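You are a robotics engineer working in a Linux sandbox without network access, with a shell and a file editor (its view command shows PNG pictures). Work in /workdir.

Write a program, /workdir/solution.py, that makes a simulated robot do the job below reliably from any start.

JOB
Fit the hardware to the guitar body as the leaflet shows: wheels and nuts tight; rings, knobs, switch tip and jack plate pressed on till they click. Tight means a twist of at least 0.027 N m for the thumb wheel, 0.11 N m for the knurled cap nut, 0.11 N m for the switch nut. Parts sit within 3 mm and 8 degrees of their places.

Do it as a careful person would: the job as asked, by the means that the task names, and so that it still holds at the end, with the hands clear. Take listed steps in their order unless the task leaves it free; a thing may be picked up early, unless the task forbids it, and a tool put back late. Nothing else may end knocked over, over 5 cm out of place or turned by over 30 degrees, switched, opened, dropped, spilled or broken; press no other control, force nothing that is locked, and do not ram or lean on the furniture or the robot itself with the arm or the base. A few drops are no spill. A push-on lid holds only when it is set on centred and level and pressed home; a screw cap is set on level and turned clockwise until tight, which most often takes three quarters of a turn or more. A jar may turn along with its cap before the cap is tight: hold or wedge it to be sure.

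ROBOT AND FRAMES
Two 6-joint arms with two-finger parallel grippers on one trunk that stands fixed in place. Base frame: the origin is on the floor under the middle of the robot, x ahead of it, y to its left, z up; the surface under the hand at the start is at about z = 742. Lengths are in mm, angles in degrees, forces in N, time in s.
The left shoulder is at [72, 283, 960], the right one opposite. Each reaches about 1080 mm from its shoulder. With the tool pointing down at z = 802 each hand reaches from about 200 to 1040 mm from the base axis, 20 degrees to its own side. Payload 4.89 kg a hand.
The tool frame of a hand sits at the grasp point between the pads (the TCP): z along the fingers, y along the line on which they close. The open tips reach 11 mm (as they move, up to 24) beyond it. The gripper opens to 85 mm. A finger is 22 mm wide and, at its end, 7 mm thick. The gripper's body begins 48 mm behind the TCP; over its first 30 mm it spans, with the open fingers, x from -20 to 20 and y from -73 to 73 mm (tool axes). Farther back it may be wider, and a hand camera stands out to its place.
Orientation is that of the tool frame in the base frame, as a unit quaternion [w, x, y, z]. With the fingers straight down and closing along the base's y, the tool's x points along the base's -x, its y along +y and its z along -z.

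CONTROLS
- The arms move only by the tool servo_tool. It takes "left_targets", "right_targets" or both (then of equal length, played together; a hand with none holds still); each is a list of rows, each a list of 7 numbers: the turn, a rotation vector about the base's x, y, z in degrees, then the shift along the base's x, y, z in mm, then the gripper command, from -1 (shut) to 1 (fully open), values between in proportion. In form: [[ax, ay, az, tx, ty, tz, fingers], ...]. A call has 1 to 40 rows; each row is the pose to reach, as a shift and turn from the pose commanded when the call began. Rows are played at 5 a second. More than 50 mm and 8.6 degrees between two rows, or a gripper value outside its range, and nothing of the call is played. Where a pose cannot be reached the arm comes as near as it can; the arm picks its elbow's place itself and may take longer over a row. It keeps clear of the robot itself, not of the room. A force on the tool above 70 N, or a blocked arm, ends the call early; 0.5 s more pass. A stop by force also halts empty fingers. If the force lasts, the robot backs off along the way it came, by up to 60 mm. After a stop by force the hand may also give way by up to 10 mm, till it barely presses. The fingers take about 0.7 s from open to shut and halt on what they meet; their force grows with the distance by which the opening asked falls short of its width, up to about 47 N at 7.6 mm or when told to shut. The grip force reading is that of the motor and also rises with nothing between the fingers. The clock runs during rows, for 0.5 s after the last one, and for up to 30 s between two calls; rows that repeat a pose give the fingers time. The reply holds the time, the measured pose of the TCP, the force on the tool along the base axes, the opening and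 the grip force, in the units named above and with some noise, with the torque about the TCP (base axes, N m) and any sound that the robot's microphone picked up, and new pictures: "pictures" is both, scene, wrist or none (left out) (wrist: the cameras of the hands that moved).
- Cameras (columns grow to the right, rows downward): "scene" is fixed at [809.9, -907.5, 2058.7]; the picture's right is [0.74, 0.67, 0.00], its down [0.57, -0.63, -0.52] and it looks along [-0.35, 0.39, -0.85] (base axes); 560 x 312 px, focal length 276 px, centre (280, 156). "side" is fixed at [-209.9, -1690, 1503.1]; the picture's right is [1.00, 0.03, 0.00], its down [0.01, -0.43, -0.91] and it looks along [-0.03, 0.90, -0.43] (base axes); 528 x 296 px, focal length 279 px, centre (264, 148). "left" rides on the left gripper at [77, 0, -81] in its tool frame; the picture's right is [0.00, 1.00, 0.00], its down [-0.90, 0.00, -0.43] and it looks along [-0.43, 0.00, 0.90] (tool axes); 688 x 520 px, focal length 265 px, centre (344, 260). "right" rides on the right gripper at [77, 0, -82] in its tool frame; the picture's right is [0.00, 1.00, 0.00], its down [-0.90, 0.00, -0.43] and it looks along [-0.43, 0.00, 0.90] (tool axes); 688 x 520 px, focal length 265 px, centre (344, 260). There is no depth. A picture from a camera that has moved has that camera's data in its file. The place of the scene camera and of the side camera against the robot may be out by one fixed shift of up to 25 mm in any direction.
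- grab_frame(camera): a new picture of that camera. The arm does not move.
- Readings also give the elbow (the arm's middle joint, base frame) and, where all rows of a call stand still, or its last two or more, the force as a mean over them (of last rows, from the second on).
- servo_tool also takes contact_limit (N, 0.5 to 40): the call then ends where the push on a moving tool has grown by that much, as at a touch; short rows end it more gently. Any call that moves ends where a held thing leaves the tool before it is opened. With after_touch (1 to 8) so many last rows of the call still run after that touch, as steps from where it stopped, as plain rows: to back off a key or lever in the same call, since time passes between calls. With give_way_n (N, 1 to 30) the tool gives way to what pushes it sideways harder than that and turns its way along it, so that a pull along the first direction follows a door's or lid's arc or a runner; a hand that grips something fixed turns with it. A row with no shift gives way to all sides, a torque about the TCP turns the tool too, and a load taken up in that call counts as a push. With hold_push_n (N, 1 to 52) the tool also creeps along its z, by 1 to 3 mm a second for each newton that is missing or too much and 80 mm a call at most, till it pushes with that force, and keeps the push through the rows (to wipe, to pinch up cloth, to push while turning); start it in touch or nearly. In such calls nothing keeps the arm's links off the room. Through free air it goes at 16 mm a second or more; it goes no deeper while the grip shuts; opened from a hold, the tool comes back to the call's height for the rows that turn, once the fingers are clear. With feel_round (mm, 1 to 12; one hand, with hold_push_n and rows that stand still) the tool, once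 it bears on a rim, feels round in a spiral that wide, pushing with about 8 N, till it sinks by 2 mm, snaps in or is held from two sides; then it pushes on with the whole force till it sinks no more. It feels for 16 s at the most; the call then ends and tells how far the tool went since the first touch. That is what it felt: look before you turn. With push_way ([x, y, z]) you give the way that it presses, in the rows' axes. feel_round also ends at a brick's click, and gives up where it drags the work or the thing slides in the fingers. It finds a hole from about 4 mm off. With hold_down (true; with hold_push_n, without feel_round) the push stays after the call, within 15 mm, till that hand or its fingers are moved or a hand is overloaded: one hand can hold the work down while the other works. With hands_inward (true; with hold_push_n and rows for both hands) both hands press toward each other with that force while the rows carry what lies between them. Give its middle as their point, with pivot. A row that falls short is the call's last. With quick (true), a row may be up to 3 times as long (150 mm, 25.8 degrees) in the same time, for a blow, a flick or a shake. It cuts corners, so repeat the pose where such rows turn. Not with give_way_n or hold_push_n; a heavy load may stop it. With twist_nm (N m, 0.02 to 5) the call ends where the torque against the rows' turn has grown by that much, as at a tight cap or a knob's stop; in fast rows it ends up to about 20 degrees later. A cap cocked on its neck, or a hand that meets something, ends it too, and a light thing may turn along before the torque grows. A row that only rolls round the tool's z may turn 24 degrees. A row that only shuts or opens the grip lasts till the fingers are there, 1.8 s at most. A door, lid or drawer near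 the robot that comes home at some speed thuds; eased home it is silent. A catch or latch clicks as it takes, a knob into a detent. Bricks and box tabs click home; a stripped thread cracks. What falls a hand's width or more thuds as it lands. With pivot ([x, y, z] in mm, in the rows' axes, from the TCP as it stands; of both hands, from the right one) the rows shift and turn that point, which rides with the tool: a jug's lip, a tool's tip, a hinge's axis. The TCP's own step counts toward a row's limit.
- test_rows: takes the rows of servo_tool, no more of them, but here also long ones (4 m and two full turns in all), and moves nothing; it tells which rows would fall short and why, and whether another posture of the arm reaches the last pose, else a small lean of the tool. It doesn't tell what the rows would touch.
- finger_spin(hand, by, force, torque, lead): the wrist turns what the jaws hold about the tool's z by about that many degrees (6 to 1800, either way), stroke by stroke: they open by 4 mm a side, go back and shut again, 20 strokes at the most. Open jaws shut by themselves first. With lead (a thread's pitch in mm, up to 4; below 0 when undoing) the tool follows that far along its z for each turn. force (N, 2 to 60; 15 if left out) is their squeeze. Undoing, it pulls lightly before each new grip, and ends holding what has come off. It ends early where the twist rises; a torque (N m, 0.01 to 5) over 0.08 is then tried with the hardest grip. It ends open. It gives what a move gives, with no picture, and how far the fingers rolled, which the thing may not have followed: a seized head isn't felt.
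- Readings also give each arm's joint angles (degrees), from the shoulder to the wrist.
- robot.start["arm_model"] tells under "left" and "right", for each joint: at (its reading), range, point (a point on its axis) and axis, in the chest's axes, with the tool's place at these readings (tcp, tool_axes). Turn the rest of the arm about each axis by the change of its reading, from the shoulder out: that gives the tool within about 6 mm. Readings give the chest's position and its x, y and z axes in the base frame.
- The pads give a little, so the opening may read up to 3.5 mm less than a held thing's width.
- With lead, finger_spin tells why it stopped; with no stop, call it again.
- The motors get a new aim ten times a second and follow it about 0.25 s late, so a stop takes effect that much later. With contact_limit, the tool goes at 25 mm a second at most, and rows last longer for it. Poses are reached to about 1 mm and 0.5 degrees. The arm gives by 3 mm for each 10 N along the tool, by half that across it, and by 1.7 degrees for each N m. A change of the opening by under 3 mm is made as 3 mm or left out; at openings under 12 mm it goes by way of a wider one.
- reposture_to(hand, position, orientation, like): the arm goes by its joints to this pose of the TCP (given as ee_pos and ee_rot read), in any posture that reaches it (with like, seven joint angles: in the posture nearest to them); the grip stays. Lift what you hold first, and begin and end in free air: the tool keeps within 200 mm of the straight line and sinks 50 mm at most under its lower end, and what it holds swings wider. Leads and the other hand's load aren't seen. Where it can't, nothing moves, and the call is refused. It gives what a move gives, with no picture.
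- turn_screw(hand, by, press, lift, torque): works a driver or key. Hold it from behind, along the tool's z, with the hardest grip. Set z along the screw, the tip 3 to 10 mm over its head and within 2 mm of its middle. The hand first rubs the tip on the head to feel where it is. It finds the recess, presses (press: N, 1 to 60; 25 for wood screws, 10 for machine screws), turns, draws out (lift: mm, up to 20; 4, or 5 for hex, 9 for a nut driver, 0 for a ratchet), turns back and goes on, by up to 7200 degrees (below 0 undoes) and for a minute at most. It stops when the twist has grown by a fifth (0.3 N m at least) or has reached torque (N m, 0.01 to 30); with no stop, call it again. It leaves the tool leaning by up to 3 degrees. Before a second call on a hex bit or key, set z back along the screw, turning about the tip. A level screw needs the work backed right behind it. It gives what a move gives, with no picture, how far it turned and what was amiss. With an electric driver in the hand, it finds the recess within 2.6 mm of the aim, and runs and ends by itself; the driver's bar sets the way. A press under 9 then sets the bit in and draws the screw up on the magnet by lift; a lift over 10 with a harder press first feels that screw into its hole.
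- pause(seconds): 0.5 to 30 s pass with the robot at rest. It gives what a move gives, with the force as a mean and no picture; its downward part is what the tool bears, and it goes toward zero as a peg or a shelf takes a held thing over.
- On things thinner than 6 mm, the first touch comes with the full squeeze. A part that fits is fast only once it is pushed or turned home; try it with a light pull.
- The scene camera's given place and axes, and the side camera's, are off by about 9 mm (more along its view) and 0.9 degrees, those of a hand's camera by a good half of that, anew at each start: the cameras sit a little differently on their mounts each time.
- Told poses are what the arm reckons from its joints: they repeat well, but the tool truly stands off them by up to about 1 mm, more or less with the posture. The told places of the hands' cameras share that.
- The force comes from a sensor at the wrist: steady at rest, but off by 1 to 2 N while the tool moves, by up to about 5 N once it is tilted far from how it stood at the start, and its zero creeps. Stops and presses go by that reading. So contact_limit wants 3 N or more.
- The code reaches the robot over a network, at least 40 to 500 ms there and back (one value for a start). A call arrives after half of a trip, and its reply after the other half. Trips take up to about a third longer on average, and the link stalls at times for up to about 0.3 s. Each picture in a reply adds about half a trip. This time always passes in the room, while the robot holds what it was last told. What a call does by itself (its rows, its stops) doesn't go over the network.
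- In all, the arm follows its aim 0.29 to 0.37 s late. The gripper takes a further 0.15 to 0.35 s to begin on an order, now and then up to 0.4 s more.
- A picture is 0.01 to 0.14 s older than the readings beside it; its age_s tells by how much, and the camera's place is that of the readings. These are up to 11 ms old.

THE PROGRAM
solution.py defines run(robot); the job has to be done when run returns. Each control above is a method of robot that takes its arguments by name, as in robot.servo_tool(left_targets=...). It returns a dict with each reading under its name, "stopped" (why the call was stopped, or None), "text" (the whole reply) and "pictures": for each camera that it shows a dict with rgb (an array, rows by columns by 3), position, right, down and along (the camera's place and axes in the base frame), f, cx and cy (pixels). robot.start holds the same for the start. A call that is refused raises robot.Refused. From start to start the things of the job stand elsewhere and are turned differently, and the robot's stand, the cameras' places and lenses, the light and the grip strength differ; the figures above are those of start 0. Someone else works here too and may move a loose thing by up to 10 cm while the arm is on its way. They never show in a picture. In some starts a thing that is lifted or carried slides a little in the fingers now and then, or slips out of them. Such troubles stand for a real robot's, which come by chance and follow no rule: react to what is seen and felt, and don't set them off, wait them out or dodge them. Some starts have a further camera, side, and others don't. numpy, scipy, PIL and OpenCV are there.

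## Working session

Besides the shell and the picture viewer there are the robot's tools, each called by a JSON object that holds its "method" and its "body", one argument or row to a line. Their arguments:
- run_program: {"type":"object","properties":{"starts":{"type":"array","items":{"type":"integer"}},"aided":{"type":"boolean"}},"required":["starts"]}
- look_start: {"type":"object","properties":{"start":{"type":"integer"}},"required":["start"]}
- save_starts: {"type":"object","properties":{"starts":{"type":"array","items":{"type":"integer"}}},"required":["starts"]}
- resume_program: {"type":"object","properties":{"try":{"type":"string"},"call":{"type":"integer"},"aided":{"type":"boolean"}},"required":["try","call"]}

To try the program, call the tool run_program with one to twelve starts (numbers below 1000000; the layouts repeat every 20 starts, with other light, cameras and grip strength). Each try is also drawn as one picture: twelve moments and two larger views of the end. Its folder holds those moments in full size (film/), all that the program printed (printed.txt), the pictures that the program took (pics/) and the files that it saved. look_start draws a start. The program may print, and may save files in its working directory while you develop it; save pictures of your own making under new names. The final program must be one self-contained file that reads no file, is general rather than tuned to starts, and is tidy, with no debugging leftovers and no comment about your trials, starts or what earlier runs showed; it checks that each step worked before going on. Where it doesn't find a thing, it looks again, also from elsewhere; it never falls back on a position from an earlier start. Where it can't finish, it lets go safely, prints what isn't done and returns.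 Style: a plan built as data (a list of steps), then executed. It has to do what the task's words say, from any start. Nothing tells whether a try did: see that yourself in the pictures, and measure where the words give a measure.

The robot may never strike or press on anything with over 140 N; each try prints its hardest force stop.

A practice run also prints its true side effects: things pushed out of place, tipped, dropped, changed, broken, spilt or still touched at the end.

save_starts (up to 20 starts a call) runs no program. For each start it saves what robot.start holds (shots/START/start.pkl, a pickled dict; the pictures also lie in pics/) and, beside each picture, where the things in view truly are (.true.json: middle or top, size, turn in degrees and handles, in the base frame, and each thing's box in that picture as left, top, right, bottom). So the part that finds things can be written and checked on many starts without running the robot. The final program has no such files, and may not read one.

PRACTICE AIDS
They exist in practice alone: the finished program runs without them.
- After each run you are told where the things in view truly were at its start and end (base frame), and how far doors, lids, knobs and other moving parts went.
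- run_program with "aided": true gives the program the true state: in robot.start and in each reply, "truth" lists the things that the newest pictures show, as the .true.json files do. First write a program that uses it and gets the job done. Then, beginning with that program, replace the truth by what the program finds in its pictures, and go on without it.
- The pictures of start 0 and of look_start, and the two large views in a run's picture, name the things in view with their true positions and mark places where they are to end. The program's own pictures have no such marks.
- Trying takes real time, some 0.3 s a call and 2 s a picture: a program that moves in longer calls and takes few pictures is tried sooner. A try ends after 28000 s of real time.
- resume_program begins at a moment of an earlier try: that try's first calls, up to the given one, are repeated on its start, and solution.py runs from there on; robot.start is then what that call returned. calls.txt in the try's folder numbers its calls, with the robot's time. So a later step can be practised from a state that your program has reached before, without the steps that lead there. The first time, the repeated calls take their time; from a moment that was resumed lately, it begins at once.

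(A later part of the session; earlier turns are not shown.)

{"method": "run_program", "body": {
  "starts": [200,201,203,204,205,206,210,212,213,214,215,219],
  "aided": true
}}

```text
start 200: the program ran to its end; ended at 1690 s after 581 calls; force stops 0; side effects: gt jack is still touched; picture: runs/015_start200/film.png
truly, at the start (base frame, mm): white pickup middle [871.0, 343.0, 755.0], turned 14.0 degrees; black pickup middle [569.0, 362.0, 769.0], turned -46.0 degrees; wide silver pickup middle [482.0, 201.0, 762.0], turned -6.0 degrees; guitar bridge middle [602.0, 256.0, 768.0], turned 4.0 degrees; tailpiece middle [552.0, 253.0, 769.0], turned 4.0 degrees; switch washer middle [587.0, -412.0, 763.0], turned -86.0 degrees; narrow pickup ring middle [792.0, 328.0, 765.0], turned 4.0 degrees; narrow pickup ring middle [734.0, 325.0, 765.0], turned 4.0 degrees; wide pickup ring middle [668.0, 321.0, 765.0], turned 4.0 degrees; thumb wheel middle [579.0, -287.0, 765.0], turned -86.0 degrees; knurled cap nut middle [641.0, -283.0, 770.0], turned -86.0 degrees; thumb wheel middle [583.0, -350.0, 765.0], turned -86.0 degrees; knurled cap nut middle [645.0, -346.0, 770.0], turned -86.0 degrees; black knob middle [704.0, -279.0, 770.0], turned -86.0 degrees; black knob middle [708.0, -342.0, 770.0], turned -86.0 degrees; cream knob middle [767.0, -275.0, 770.0], turned -86.0 degrees
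truly, at the end (base frame, mm): white pickup middle [687.0, -106.0, 794.0], turned 94.0 degrees; black pickup middle [684.0, -55.0, 794.0], turned -86.0 degrees; wide silver pickup middle [680.0, 3.0, 794.0], turned 94.0 degrees; guitar bridge middle [677.0, 49.0, 809.0], turned 94.0 degrees; tailpiece middle [674.0, 89.0, 806.0], turned 94.0 degrees; switch washer middle [587.0, -412.0, 763.0], turned -86.0 degrees; narrow pickup ring middle [688.0, -106.0, 799.0], turned 94.0 degrees; narrow pickup ring middle [684.0, -54.0, 799.0], turned 94.0 degrees; wide pickup ring middle [680.0, 3.0, 799.0], turned 94.0 degrees; thumb wheel middle [713.0, 51.0, 801.0], turned 152.0 degrees; knurled cap nut middle [714.0, 92.0, 814.0], turned 16.0 degrees; thumb wheel middle [642.0, 46.0, 801.0], turned 152.0 degrees; black knob middle [704.0, -279.0, 770.0], turned -86.0 degrees; black knob middle [708.0, -342.0, 770.0], turned -86.0 degrees; cream knob middle [767.0, -275.0, 770.0], turned -86.0 degrees; cream knob middle [770.0, -338.0, 770.0], turned -86.0 degrees
10 troubles; Stopped: the jack plate could not be fitted Not fitted: jack plate, switch washer, switch nut, switch tip, cream knob, cream knob, bla

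start 201: the program ran to its end; ended at 1665 s after 543 calls; force stops 0; side effects: none; picture: runs/015_start201/film.png
truly, at the start (base frame, mm): white pickup middle [858.0, 256.0, 757.0], turned -94.0 degrees; black pickup middle [857.0, 175.0, 749.0], turned 7.0 degrees; wide silver pickup middle [547.0, 279.0, 763.0], turned 167.0 degrees; guitar bridge middle [593.0, 186.0, 762.0], turned -6.0 degrees; tailpiece middle [542.0, 191.0, 762.0], turned -6.0 degrees; switch washer middle [466.0, -486.0, 757.0], turned -96.0 degrees; narrow pickup ring middle [797.0, 228.0, 759.0], turned -6.0 degrees; narrow pickup ring middle [738.0, 234.0, 759.0], turned -6.0 degrees; wide pickup ring middle [671.0, 241.0, 759.0], turned -6.0 degrees; thumb wheel middle [479.0, -358.0, 759.0], turned -96.0 degrees; knurled cap nut middle [543.0, -365.0, 763.0], turned -96.0 degrees; thumb wheel middle [473.0, -422.0, 759.0], turned -96.0 degrees; knurled cap nut middle [537.0, -428.0, 763.0], turned -96.0 degrees; black knob middle [607.0, -371.0, 764.0], turned -96.0 degrees; black knob middle [601.0, -435.0, 764.0], turned -96.0 degrees; cream knob middle [671.0, -378.0, 764.0], turned -96.0 degrees
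truly, at the end (base frame, mm): white pickup middle [620.0, -194.0, 788.0], turned -95.0 degrees; black pickup middle [624.0, -141.0, 788.0], turned 85.0 degrees; wide silver pickup middle [630.0, -82.0, 788.0], turned 85.0 degrees; guitar bridge middle [635.0, -35.0, 804.0], turned 85.0 degrees; tailpiece middle [638.0, 6.0, 801.0], turned 85.0 degrees; switch washer middle [466.0, -486.0, 757.0], turned -96.0 degrees; narrow pickup ring middle [620.0, -194.0, 793.0], turned -95.0 degrees; narrow pickup ring middle [625.0, -141.0, 793.0], turned -95.0 degrees; wide pickup ring middle [630.0, -82.0, 793.0], turned -95.0 degrees; thumb wheel middle [671.0, -39.0, 796.0], turned -126.0 degrees; knurled cap nut middle [679.0, 2.0, 809.0], turned -37.0 degrees; thumb wheel middle [598.0, -32.0, 796.0], turned -156.0 degrees; knurled cap nut middle [598.0, 9.0, 809.0], turned -37.0 degrees; black knob middle [607.0, -371.0, 764.0], turned -96.0 degrees; black knob middle [601.0, -435.0, 764.0], turned -96.0 degrees; cream knob middle [671.0, -378.0, 764.0], turned -96.0 degrees
8 troubles; Stopped: the jack plate could not be fitted Not fitted: jack plate, switch washer, switch nut, switch tip, cream knob, cream knob, bla

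start 203: the program ran to its end; ended at 2077 s after 641 calls; force stops 0; side effects: none; picture: runs/015_start203/film.png
truly, at the start (base frame, mm): white pickup middle [992.0, 244.0, 748.0], turned -90.0 degrees; black pickup middle [583.0, 227.0, 744.0], turned -134.0 degrees; wide silver pickup middle [824.0, 217.0, 761.0], turned -151.0 degrees; guitar bridge middle [712.0, 266.0, 760.0], turned 4.0 degrees; tailpiece middle [664.0, 263.0, 761.0], turned 4.0 degrees; switch washer middle [700.0, -375.0, 756.0], turned -86.0 degrees; narrow pickup ring middle [894.0, 337.0, 757.0], turned 4.0 degrees; narrow pickup ring middle [838.0, 333.0, 757.0], turned 4.0 degrees; wide pickup ring middle [775.0, 329.0, 757.0], turned 4.0 degrees; thumb wheel middle [692.0, -255.0, 757.0], turned -86.0 degrees; knurled cap nut middle [752.0, -251.0, 762.0], turned -86.0 degrees; thumb wheel middle [696.0, -315.0, 757.0], turned -86.0 degrees; knurled cap nut middle [756.0, -311.0, 762.0], turned -86.0 degrees; black knob middle [812.0, -247.0, 762.0], turned -86.0 degrees; black knob middle [816.0, -307.0, 762.0], turned -86.0 degrees; cream knob middle [872.0, -243.0, 762.0], turned -86.0 degrees
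truly, at the end (base frame, mm): white pickup middle [796.0, -81.0, 785.0], turned -86.0 degrees; black pickup middle [792.0, -31.0, 785.0], turned 94.0 degrees; wide silver pickup middle [788.0, 25.0, 785.0], turned -86.0 degrees; guitar bridge middle [785.0, 69.0, 800.0], turned 94.0 degrees; tailpiece middle [782.0, 107.0, 797.0], turned 94.0 degrees; switch washer middle [723.0, -97.0, 788.0], turned -55.0 degrees; narrow pickup ring middle [795.0, -81.0, 790.0], turned 94.0 degrees; narrow pickup ring middle [792.0, -31.0, 790.0], turned 94.0 degrees; wide pickup ring middle [788.0, 25.0, 790.0], turned 94.0 degrees; thumb wheel middle [819.0, 70.0, 792.0], turned 124.0 degrees; knurled cap nut middle [820.0, 109.0, 804.0], turned 155.0 degrees; thumb wheel middle [751.0, 66.0, 792.0], turned 157.0 degrees; black knob middle [703.0, 65.0, 798.0], turned -55.0 degrees; black knob middle [707.0, 21.0, 798.0], turned -56.0 degrees; cream knob middle [671.0, 85.0, 798.0], turned -56.0 degrees; cream knob middle [672.0, 41.0, 798.0], turned -56.0 degrees
0 troubles; All parts are fitted.

start 204: the program ran to its end; ended at 2144 s after 662 calls; force stops 0; side effects: gt jack is still touched; picture: runs/015_start204/film.png
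truly, at the start (base frame, mm): white pickup middle [850.0, 256.0, 747.0], turned 179.0 degrees; black pickup middle [714.0, 339.0, 742.0], turned 65.0 degrees; wide silver pickup middle [549.0, 288.0, 761.0], turned -41.0 degrees; guitar bridge middle [587.0, 198.0, 760.0], turned -3.0 degrees; tailpiece middle [536.0, 201.0, 761.0], turned -3.0 degrees; switch washer middle [491.0, -473.0, 755.0], turned -93.0 degrees; narrow pickup ring middle [787.0, 248.0, 757.0], turned -3.0 degrees; narrow pickup ring middle [728.0, 251.0, 757.0], turned -3.0 degrees; wide pickup ring middle [661.0, 255.0, 757.0], turned -3.0 degrees; thumb wheel middle [498.0, -346.0, 757.0], turned -93.0 degrees; knurled cap nut middle [561.0, -350.0, 761.0], turned -93.0 degrees; thumb wheel middle [494.0, -410.0, 757.0], turned -93.0 degrees; knurled cap nut middle [558.0, -413.0, 761.0], turned -93.0 degrees; black knob middle [625.0, -354.0, 762.0], turned -93.0 degrees; black knob middle [621.0, -417.0, 762.0], turned -93.0 degrees; cream knob middle [688.0, -357.0, 762.0], turned -93.0 degrees
truly, at the end (base frame, mm): white pickup middle [629.0, -178.0, 786.0], turned -93.0 degrees; black pickup middle [632.0, -125.0, 786.0], turned 87.0 degrees; wide silver pickup middle [635.0, -66.0, 786.0], turned -93.0 degrees; guitar bridge middle [638.0, -19.0, 802.0], turned 87.0 degrees; tailpiece middle [640.0, 21.0, 799.0], turned 87.0 degrees; switch washer middle [491.0, -473.0, 755.0], turned -93.0 degrees; narrow pickup ring middle [630.0, -177.0, 791.0], turned -93.0 degrees; narrow pickup ring middle [632.0, -125.0, 791.0], turned -93.0 degrees; wide pickup ring middle [635.0, -66.0, 791.0], turned -93.0 degrees; thumb wheel middle [674.0, -22.0, 794.0], turned -103.0 degrees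; knurled cap nut middle [680.0, 19.0, 806.0], turned -155.0 degrees; thumb wheel middle [602.0, -18.0, 794.0], turned -134.0 degrees; black knob middle [625.0, -354.0, 762.0], turned -93.0 degrees; black knob middle [621.0, -417.0, 762.0], turned -93.0 degrees; cream knob middle [688.0, -357.0, 762.0], turned -93.0 degrees; cream knob middle [685.0, -421.0, 762.0], turned -93.0 degrees
11 troubles; Stopped: the jack plate could not be fitted Not fitted: jack plate, switch washer, switch nut, switch tip, cream knob, cream knob, bla

start 205: the program ran to its end; ended at 1924 s after 579 calls; force stops 0; side effects: none; picture: runs/015_start205/film.png
truly, at the start (base frame, mm): white pickup middle [771.0, -426.0, 762.0], turned -156.0 degrees; black pickup middle [654.0, -345.0, 767.0], turned 102.0 degrees; wide silver pickup middle [543.0, -138.0, 760.0], turned -30.0 degrees; guitar bridge middle [608.0, -246.0, 766.0], turned -38.0 degrees; tailpiece middle [570.0, -216.0, 767.0], turned -38.0 degrees; switch washer middle [167.0, -720.0, 762.0], turned -128.0 degrees; narrow pickup ring middle [793.0, -315.0, 763.0], turned -38.0 degrees; narrow pickup ring middle [748.0, -281.0, 763.0], turned -38.0 degrees; wide pickup ring middle [698.0, -241.0, 763.0], turned -38.0 degrees; thumb wheel middle [242.0, -624.0, 763.0], turned -128.0 degrees; knurled cap nut middle [290.0, -662.0, 768.0], turned -128.0 degrees; thumb wheel middle [204.0, -672.0, 763.0], turned -128.0 degrees; knurled cap nut middle [252.0, -709.0, 768.0], turned -128.0 degrees; black knob middle [338.0, -699.0, 768.0], turned -128.0 degrees; black knob middle [300.0, -747.0, 768.0], turned -128.0 degrees; cream knob middle [385.0, -736.0, 768.0], turned -128.0 degrees
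truly, at the end (base frame, mm): white pickup middle [437.0, -563.0, 791.0], turned -129.0 degrees; black pickup middle [469.0, -523.0, 791.0], turned 52.0 degrees; wide silver pickup middle [503.0, -478.0, 791.0], turned -127.0 degrees; guitar bridge middle [530.0, -443.0, 806.0], turned -128.0 degrees; tailpiece middle [554.0, -412.0, 803.0], turned -128.0 degrees; narrow pickup ring middle [438.0, -563.0, 796.0], turned -128.0 degrees; narrow pickup ring middle [469.0, -523.0, 796.0], turned -127.0 degrees; wide pickup ring middle [503.0, -479.0, 796.0], turned -128.0 degrees; folded red t-shirt middle [685.0, 127.0, 771.0], turned -127.0 degrees; folded red t-shirt middle [702.0, 121.0, 750.0], turned -129.0 degrees
2 troubles; All parts are fitted.

start 206: the program ran to its end; ended at 1959 s after 618 calls; force stops 0; side effects: none; picture: runs/015_start206/film.png
truly, at the start (base frame, mm): white pickup middle [731.0, 379.0, 762.0], turned -139.0 degrees; black pickup middle [517.0, 165.0, 758.0], turned -12.0 degrees; wide silver pickup middle [590.0, 310.0, 776.0], turned -59.0 degrees; guitar bridge middle [645.0, 227.0, 775.0], turned 6.0 degrees; tailpiece middle [595.0, 222.0, 775.0], turned 6.0 degrees; switch washer middle [655.0, -436.0, 770.0], turned -84.0 degrees; narrow pickup ring middle [830.0, 306.0, 772.0], turned 6.0 degrees; narrow pickup ring middle [773.0, 301.0, 772.0], turned 6.0 degrees; wide pickup ring middle [707.0, 294.0, 772.0], turned 6.0 degrees; thumb wheel middle [642.0, -312.0, 772.0], turned -84.0 degrees; knurled cap nut middle [704.0, -306.0, 776.0], turned -84.0 degrees; thumb wheel middle [648.0, -374.0, 772.0], turned -84.0 degrees; knurled cap nut middle [710.0, -368.0, 776.0], turned -84.0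 degrees; black knob middle [766.0, -300.0, 777.0], turned -84.0 degrees; black knob middle [772.0, -362.0, 777.0], turned -84.0 degrees; cream knob middle [828.0, -294.0, 777.0], turned -84.0 degrees
truly, at the end (base frame, mm): white pickup middle [743.0, -130.0, 801.0], turned -84.0 degrees; black pickup middle [737.0, -79.0, 801.0], turned -84.0 degrees; wide silver pickup middle [732.0, -25.0, 806.0], turned -72.0 degrees; guitar bridge middle [727.0, 24.0, 816.0], turned 96.0 degrees; tailpiece middle [723.0, 64.0, 813.0], turned 96.0 degrees; switch washer middle [669.0, -149.0, 803.0], turned -56.0 degrees; narrow pickup ring middle [743.0, -130.0, 805.0], turned 96.0 degrees; narrow pickup ring middle [737.0, -78.0, 805.0], turned 96.0 degrees; wide pickup ring middle [731.0, -21.0, 805.0], turned 96.0 degrees; thumb wheel middle [762.0, 27.0, 808.0], turned 14.0 degrees; knurled cap nut middle [762.0, 68.0, 820.0], turned 24.0 degrees; thumb wheel middle [691.0, 20.0, 808.0], turned 11.0 degrees; black knob middle [643.0, 18.0, 814.0], turned -84.0 degrees; black knob middle [647.0, -28.0, 814.0], turned -53.0 degrees; cream knob middle [608.0, 37.0, 814.0], turned -55.0 degrees; cream knob middle [611.0, -9.0, 814.0], turned -52.0 degrees
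1 troubles; All parts are fitted.

start 210: the program ran to its end; ended at 2685 s after 844 calls; force stops 0; side effects: none; picture: runs/015_start210/film.png
truly, at the start (base frame, mm): white pickup middle [858.0, 247.0, 750.0], turned -3.0 degrees; black pickup middle [881.0, 301.0, 754.0], turned -65.0 degrees; wide silver pickup middle [544.0, 371.0, 768.0], turned -16.0 degrees; guitar bridge middle [602.0, 269.0, 767.0], turned 0.0 degrees; tailpiece middle [553.0, 269.0, 767.0], turned 0.0 degrees; switch washer middle [550.0, -383.0, 762.0], turned -90.0 degrees; narrow pickup ring middle [792.0, 330.0, 764.0], turned 0.0 degrees; narrow pickup ring middle [735.0, 330.0, 764.0], turned 0.0 degrees; wide pickup ring middle [670.0, 329.0, 764.0], turned 0.0 degrees; thumb wheel middle [550.0, -260.0, 764.0], turned -90.0 degrees; knurled cap nut middle [611.0, -260.0, 768.0], turned -90.0 degrees; thumb wheel middle [550.0, -322.0, 764.0], turned -90.0 degrees; knurled cap nut middle [611.0, -321.0, 768.0], turned -90.0 degrees; black knob middle [672.0, -260.0, 769.0], turned -90.0 degrees; black knob middle [673.0, -321.0, 769.0], turned -90.0 degrees; cream knob middle [734.0, -259.0, 769.0], turned -90.0 degrees
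truly, at the end (base frame, mm): white pickup middle [665.0, -88.0, 792.0], turned -89.0 degrees; black pickup middle [665.0, -38.0, 792.0], turned -89.0 degrees; wide silver pickup middle [664.0, 19.0, 792.0], turned -89.0 degrees; guitar bridge middle [664.0, 64.0, 807.0], turned 91.0 degrees; tailpiece middle [663.0, 103.0, 804.0], turned 91.0 degrees; switch washer middle [591.0, -101.0, 795.0], turned -60.0 degrees; narrow pickup ring middle [666.0, -89.0, 797.0], turned -89.0 degrees; narrow pickup ring middle [665.0, -38.0, 797.0], turned -89.0 degrees; wide pickup ring middle [664.0, 19.0, 797.0], turned -89.0 degrees; thumb wheel middle [699.0, 64.0, 800.0], turned 156.0 degrees; knurled cap nut middle [702.0, 104.0, 812.0], turned -41.0 degrees; thumb wheel middle [629.0, 63.0, 800.0], turned 125.0 degrees; black knob middle [581.0, 65.0, 806.0], turned -89.0 degrees; black knob middle [581.0, 20.0, 806.0], turned -59.0 degrees; cream knob middle [548.0, 88.0, 806.0], turned -60.0 degrees; cream knob middle [547.0, 42.0, 806.0], turned -59.0 degrees
0 troubles; All parts are fitted.

start 212: the program ran to its end; ended at 2054 s after 611 calls; force stops 0; side effects: none; picture: runs/015_start212/film.png
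truly, at the start (base frame, mm): white pickup middle [860.0, 319.0, 745.0], turned 113.0 degrees; black pickup middle [874.0, 221.0, 745.0], turned 92.0 degrees; wide silver pickup middle [801.0, 398.0, 745.0], turned 101.0 degrees; guitar bridge middle [599.0, 250.0, 757.0], turned 2.0 degrees; tailpiece middle [548.0, 248.0, 758.0], turned 2.0 degrees; switch washer middle [565.0, -425.0, 752.0], turned -88.0 degrees; narrow pickup ring middle [793.0, 318.0, 754.0], turned 2.0 degrees; narrow pickup ring middle [734.0, 316.0, 754.0], turned 2.0 degrees; wide pickup ring middle [667.0, 314.0, 754.0], turned 2.0 degrees; thumb wheel middle [561.0, -298.0, 754.0], turned -88.0 degrees; knurled cap nut middle [624.0, -296.0, 759.0], turned -88.0 degrees; thumb wheel middle [563.0, -361.0, 754.0], turned -88.0 degrees; knurled cap nut middle [626.0, -359.0, 759.0], turned -88.0 degrees; black knob middle [687.0, -293.0, 759.0], turned -88.0 degrees; black knob middle [690.0, -357.0, 759.0], turned -88.0 degrees; cream knob middle [751.0, -291.0, 759.0], turned -88.0 degrees
truly, at the end (base frame, mm): white pickup middle [675.0, -117.0, 784.0], turned 93.0 degrees; black pickup middle [672.0, -65.0, 784.0], turned -88.0 degrees; wide silver pickup middle [670.0, -6.0, 784.0], turned -87.0 degrees; guitar bridge middle [668.0, 40.0, 799.0], turned 92.0 degrees; tailpiece middle [667.0, 81.0, 796.0], turned 92.0 degrees; switch washer middle [598.0, -132.0, 787.0], turned -61.0 degrees; narrow pickup ring middle [674.0, -117.0, 788.0], turned -87.0 degrees; narrow pickup ring middle [672.0, -65.0, 788.0], turned -88.0 degrees; wide pickup ring middle [670.0, -6.0, 788.0], turned -88.0 degrees; thumb wheel middle [704.0, 41.0, 791.0], turned 174.0 degrees; knurled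 cap nut middle [706.0, 82.0, 804.0], turned 123.0 degrees; thumb wheel middle [632.0, 38.0, 791.0], turned -158.0 degrees; black knob middle [582.0, 39.0, 798.0], turned -57.0 degrees; cream knob middle [548.0, 61.0, 798.0], turned -57.0 degrees; cream knob middle [548.0, 14.0, 798.0], turned -57.0 degrees; switch nut middle [598.0, -132.0, 790.0], turned -85.0 degrees
0 troubles; All parts are fitted.

start 213: the program ran to its end; ended at 1338 s after 375 calls; force stops 0; side effects: none; picture: runs/015_start213/film.png
truly, at the start (base frame, mm): white pickup middle [878.0, 385.0, 752.0], turned -97.0 degrees; black pickup middle [909.0, 380.0, 756.0], turned -5.0 degrees; wide silver pickup middle [690.0, 362.0, 770.0], turned 2.0 degrees; guitar bridge middle [616.0, 408.0, 769.0], turned 2.0 degrees; tailpiece middle [565.0, 406.0, 770.0], turned 2.0 degrees; switch washer middle [582.0, -281.0, 765.0], turned -88.0 degrees; narrow pickup ring middle [814.0, 477.0, 766.0], turned 2.0 degrees; narrow pickup ring middle [754.0, 475.0, 766.0], turned 2.0 degrees; wide pickup ring middle [686.0, 473.0, 766.0], turned 2.0 degrees; thumb wheel middle [577.0, -152.0, 766.0], turned -88.0 degrees; knurled cap nut middle [642.0, -149.0, 771.0], turned -88.0 degrees; thumb wheel middle [579.0, -216.0, 766.0], turned -88.0 degrees; knurled cap nut middle [644.0, -214.0, 771.0], turned -88.0 degrees; black knob middle [706.0, -147.0, 772.0], turned -88.0 degrees; black knob middle [709.0, -212.0, 772.0], turned -88.0 degrees; cream knob middle [771.0, -145.0, 772.0], turned -88.0 degrees
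truly, at the end (base frame, mm): white pickup middle [819.0, 355.0, 766.0], turned 24.0 degrees; black pickup middle [692.0, 85.0, 796.0], turned 92.0 degrees; wide silver pickup middle [691.0, 145.0, 796.0], turned -88.0 degrees; guitar bridge middle [689.0, 192.0, 812.0], turned -88.0 degrees; tailpiece middle [688.0, 234.0, 809.0], turned -88.0 degrees; switch washer middle [582.0, -281.0, 765.0], turned -88.0 degrees; narrow pickup ring middle [814.0, 477.0, 766.0], turned 2.0 degrees; narrow pickup ring middle [754.0, 475.0, 766.0], turned 2.0 degrees; wide pickup ring middle [686.0, 473.0, 766.0], turned 2.0 degrees; thumb wheel middle [726.0, 194.0, 804.0], turned 77.0 degrees; knurled cap nut middle [728.0, 235.0, 817.0], turned -165.0 degrees; black knob middle [706.0, -147.0, 772.0], turned -88.0 degrees; black knob middle [709.0, -212.0, 772.0], turned -88.0 degrees; cream knob middle [771.0, -145.0, 772.0], turned -88.0 degrees; switch nut middle [646.0, -279.0, 767.0], turned -88.0 degrees; switch tip middle [711.0, -277.0, 772.0], turned -88.0 degrees
8 troubles; Stopped: the white pickup could not be fitted Not fitted: white pickup, wide ring, narrow ring, narrow ring, jack plate, switch washer,

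start 214: the program ran to its end; ended at 2275 s after 694 calls; force stops 0; side effects: none; picture: runs/015_start214/film.png
truly, at the start (base frame, mm): white pickup middle [603.0, 268.0, 767.0], turned 23.0 degrees; black pickup middle [970.0, 213.0, 749.0], turned -55.0 degrees; wide silver pickup middle [757.0, 198.0, 767.0], turned -87.0 degrees; guitar bridge middle [699.0, 279.0, 766.0], turned -4.0 degrees; tailpiece middle [647.0, 282.0, 767.0], turned -4.0 degrees; switch washer middle [590.0, -399.0, 761.0], turned -94.0 degrees; narrow pickup ring middle [902.0, 326.0, 763.0], turned -4.0 degrees; narrow pickup ring middle [843.0, 331.0, 763.0], turned -4.0 degrees; wide pickup ring middle [775.0, 336.0, 763.0], turned -4.0 degrees; thumb wheel middle [600.0, -271.0, 763.0], turned -94.0 degrees; knurled cap nut middle [664.0, -275.0, 768.0], turned -94.0 degrees; thumb wheel middle [595.0, -335.0, 763.0], turned -94.0 degrees; knurled cap nut middle [659.0, -340.0, 768.0], turned -94.0 degrees; black knob middle [728.0, -280.0, 768.0], turned -94.0 degrees; black knob middle [723.0, -344.0, 768.0], turned -94.0 degrees; cream knob middle [792.0, -285.0, 768.0], turned -94.0 degrees
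truly, at the end (base frame, mm): white pickup middle [736.0, -101.0, 793.0], turned 86.0 degrees; black pickup middle [739.0, -48.0, 793.0], turned 86.0 degrees; wide silver pickup middle [744.0, 11.0, 793.0], turned -94.0 degrees; guitar bridge middle [748.0, 58.0, 809.0], turned -94.0 degrees; tailpiece middle [751.0, 99.0, 805.0], turned -94.0 degrees; switch washer middle [656.0, -107.0, 796.0], turned -63.0 degrees; narrow pickup ring middle [735.0, -102.0, 798.0], turned -94.0 degrees; narrow pickup ring middle [739.0, -48.0, 798.0], turned -94.0 degrees; wide pickup ring middle [744.0, 11.0, 798.0], turned -94.0 degrees; thumb wheel middle [784.0, 55.0, 801.0], turned 63.0 degrees; knurled cap nut middle [791.0, 96.0, 813.0], turned -159.0 degrees; thumb wheel middle [711.0, 60.0, 801.0], turned 93.0 degrees; black knob middle [661.0, 67.0, 807.0], turned -95.0 degrees; black knob middle [657.0, 20.0, 807.0], turned -94.0 degrees; cream knob middle [629.0, 94.0, 807.0], turned -64.0 degrees; cream knob middle [623.0, 46.0, 807.0], turned -64.0 degrees
0 troubles; All parts are fitted.

start 215: the program ran to its end; ended at 1174 s after 281 calls; force stops 0; side effects: none; picture: runs/015_start215/film.png
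truly, at the start (base frame, mm): white pickup middle [734.0, 328.0, 756.0], turned -107.0 degrees; black pickup middle [555.0, 196.0, 770.0], turned -163.0 degrees; wide silver pickup middle [892.0, 157.0, 765.0], turned -47.0 degrees; guitar bridge middle [640.0, 182.0, 769.0], turned 5.0 degrees; tailpiece middle [589.0, 177.0, 770.0], turned 5.0 degrees; switch washer middle [644.0, -493.0, 764.0], turned -85.0 degrees; narrow pickup ring middle [829.0, 261.0, 766.0], turned 5.0 degrees; narrow pickup ring middle [771.0, 256.0, 766.0], turned 5.0 degrees; wide pickup ring middle [704.0, 250.0, 766.0], turned 5.0 degrees; thumb wheel middle [632.0, -367.0, 766.0], turned -85.0 degrees; knurled cap nut middle [695.0, -361.0, 771.0], turned -85.0 degrees; thumb wheel middle [638.0, -430.0, 766.0], turned -85.0 degrees; knurled cap nut middle [701.0, -424.0, 771.0], turned -85.0 degrees; black knob middle [758.0, -355.0, 771.0], turned -85.0 degrees; black knob middle [764.0, -418.0, 771.0], turned -85.0 degrees; cream knob middle [821.0, -350.0, 771.0], turned -85.0 degrees
truly, at the end (base frame, mm): white pickup middle [734.0, 328.0, 756.0], turned -107.0 degrees; black pickup middle [555.0, 196.0, 770.0], turned -163.0 degrees; wide silver pickup middle [894.0, 157.0, 765.0], turned -48.0 degrees; tailpiece middle [718.0, 17.0, 808.0], turned 96.0 degrees; switch washer middle [644.0, -493.0, 764.0], turned -85.0 degrees; narrow pickup ring middle [829.0, 261.0, 766.0], turned 5.0 degrees; narrow pickup ring middle [771.0, 256.0, 766.0], turned 5.0 degrees; wide pickup ring middle [704.0, 250.0, 766.0], turned 5.0 degrees; black knob middle [758.0, -355.0, 771.0], turned -85.0 degrees; black knob middle [764.0, -418.0, 771.0], turned -85.0 degrees; cream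 knob middle [821.0, -350.0, 771.0], turned -85.0 degrees; switch nut middle [707.0, -487.0, 766.0], turned -85.0 degrees; jack plate middle [583.0, -452.0, 752.0], turned 41.0 degrees; folded red t-shirt middle [443.0, 494.0, 772.0], turned -84.0 degrees; folded red t-shirt middle [460.0, 501.0, 752.0], turned -86.0 degrees
9 troubles; Stopped: the silver pickup could not be fitted Not fitted: silver pickup, black pickup, white pickup, wide ring, narrow ring, narrow ring

start 219: the program ran to its end; ended at 2111 s after 670 calls; force stops 0; side effects: none; picture: runs/015_start219/film.png
truly, at the start (base frame, mm): white pickup middle [749.0, 272.0, 758.0], turned -135.0 degrees; black pickup middle [869.0, 347.0, 744.0], turned 156.0 degrees; wide silver pickup middle [486.0, 81.0, 744.0], turned -176.0 degrees; guitar bridge middle [611.0, 333.0, 757.0], turned 0.0 degrees; tailpiece middle [560.0, 333.0, 758.0], turned 0.0 degrees; switch washer middle [554.0, -342.0, 752.0], turned -90.0 degrees; narrow pickup ring middle [807.0, 395.0, 754.0], turned 0.0 degrees; narrow pickup ring middle [749.0, 395.0, 754.0], turned 0.0 degrees; wide pickup ring middle [681.0, 395.0, 754.0], turned 0.0 degrees; thumb wheel middle [554.0, -215.0, 754.0], turned -90.0 degrees; knurled cap nut middle [617.0, -215.0, 759.0], turned -90.0 degrees; thumb wheel middle [554.0, -279.0, 754.0], turned -90.0 degrees; knurled cap nut middle [617.0, -279.0, 759.0], turned -90.0 degrees; black knob middle [681.0, -215.0, 759.0], turned -90.0 degrees; black knob middle [681.0, -279.0, 759.0], turned -90.0 degrees; cream knob middle [745.0, -215.0, 759.0], turned -90.0 degrees
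truly, at the end (base frame, mm): white pickup middle [676.0, -39.0, 783.0], turned -90.0 degrees; black pickup middle [676.0, 15.0, 783.0], turned -90.0 degrees; wide silver pickup middle [676.0, 73.0, 783.0], turned -90.0 degrees; guitar bridge middle [675.0, 120.0, 799.0], turned -90.0 degrees; tailpiece middle [675.0, 160.0, 796.0], turned -90.0 degrees; switch washer middle [598.0, -50.0, 786.0], turned -62.0 degrees; narrow pickup ring middle [676.0, -39.0, 788.0], turned -90.0 degrees; narrow pickup ring middle [675.0, 14.0, 788.0], turned -90.0 degrees; wide pickup ring middle [675.0, 73.0, 788.0], turned -90.0 degrees; thumb wheel middle [712.0, 119.0, 791.0], turned 1.0 degrees; knurled cap nut middle [715.0, 160.0, 804.0], turned 150.0 degrees; thumb wheel middle [639.0, 119.0, 791.0], turned 30.0 degrees; black knob middle [589.0, 122.0, 797.0], turned -89.0 degrees; black knob middle [589.0, 75.0, 797.0], turned -60.0 degrees; cream knob middle [556.0, 145.0, 797.0], turned -59.0 degrees; cream knob middle [554.0, 98.0, 797.0], turned -60.0 degrees
0 troubles; All parts are fitted.
```

```bash
cd /workdir; ls; wc -l src/*.py
```

```text
__pycache__
dev
pics
runs
shots
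solution.py
src
start0
  205 src/10_geometry.py
  118 src/20_catalogue.py
  156 src/30_arm.py
  162 src/40_view.py
   35 src/45_calibrate.py
  130 src/50_search.py
   58 src/55_relief.py
  136 src/60_bench.py
  144 src/65_locate.py
  130 src/70_grasp.py
  253 src/80_fit.py
   57 src/90_plan.py
 1584 total
```

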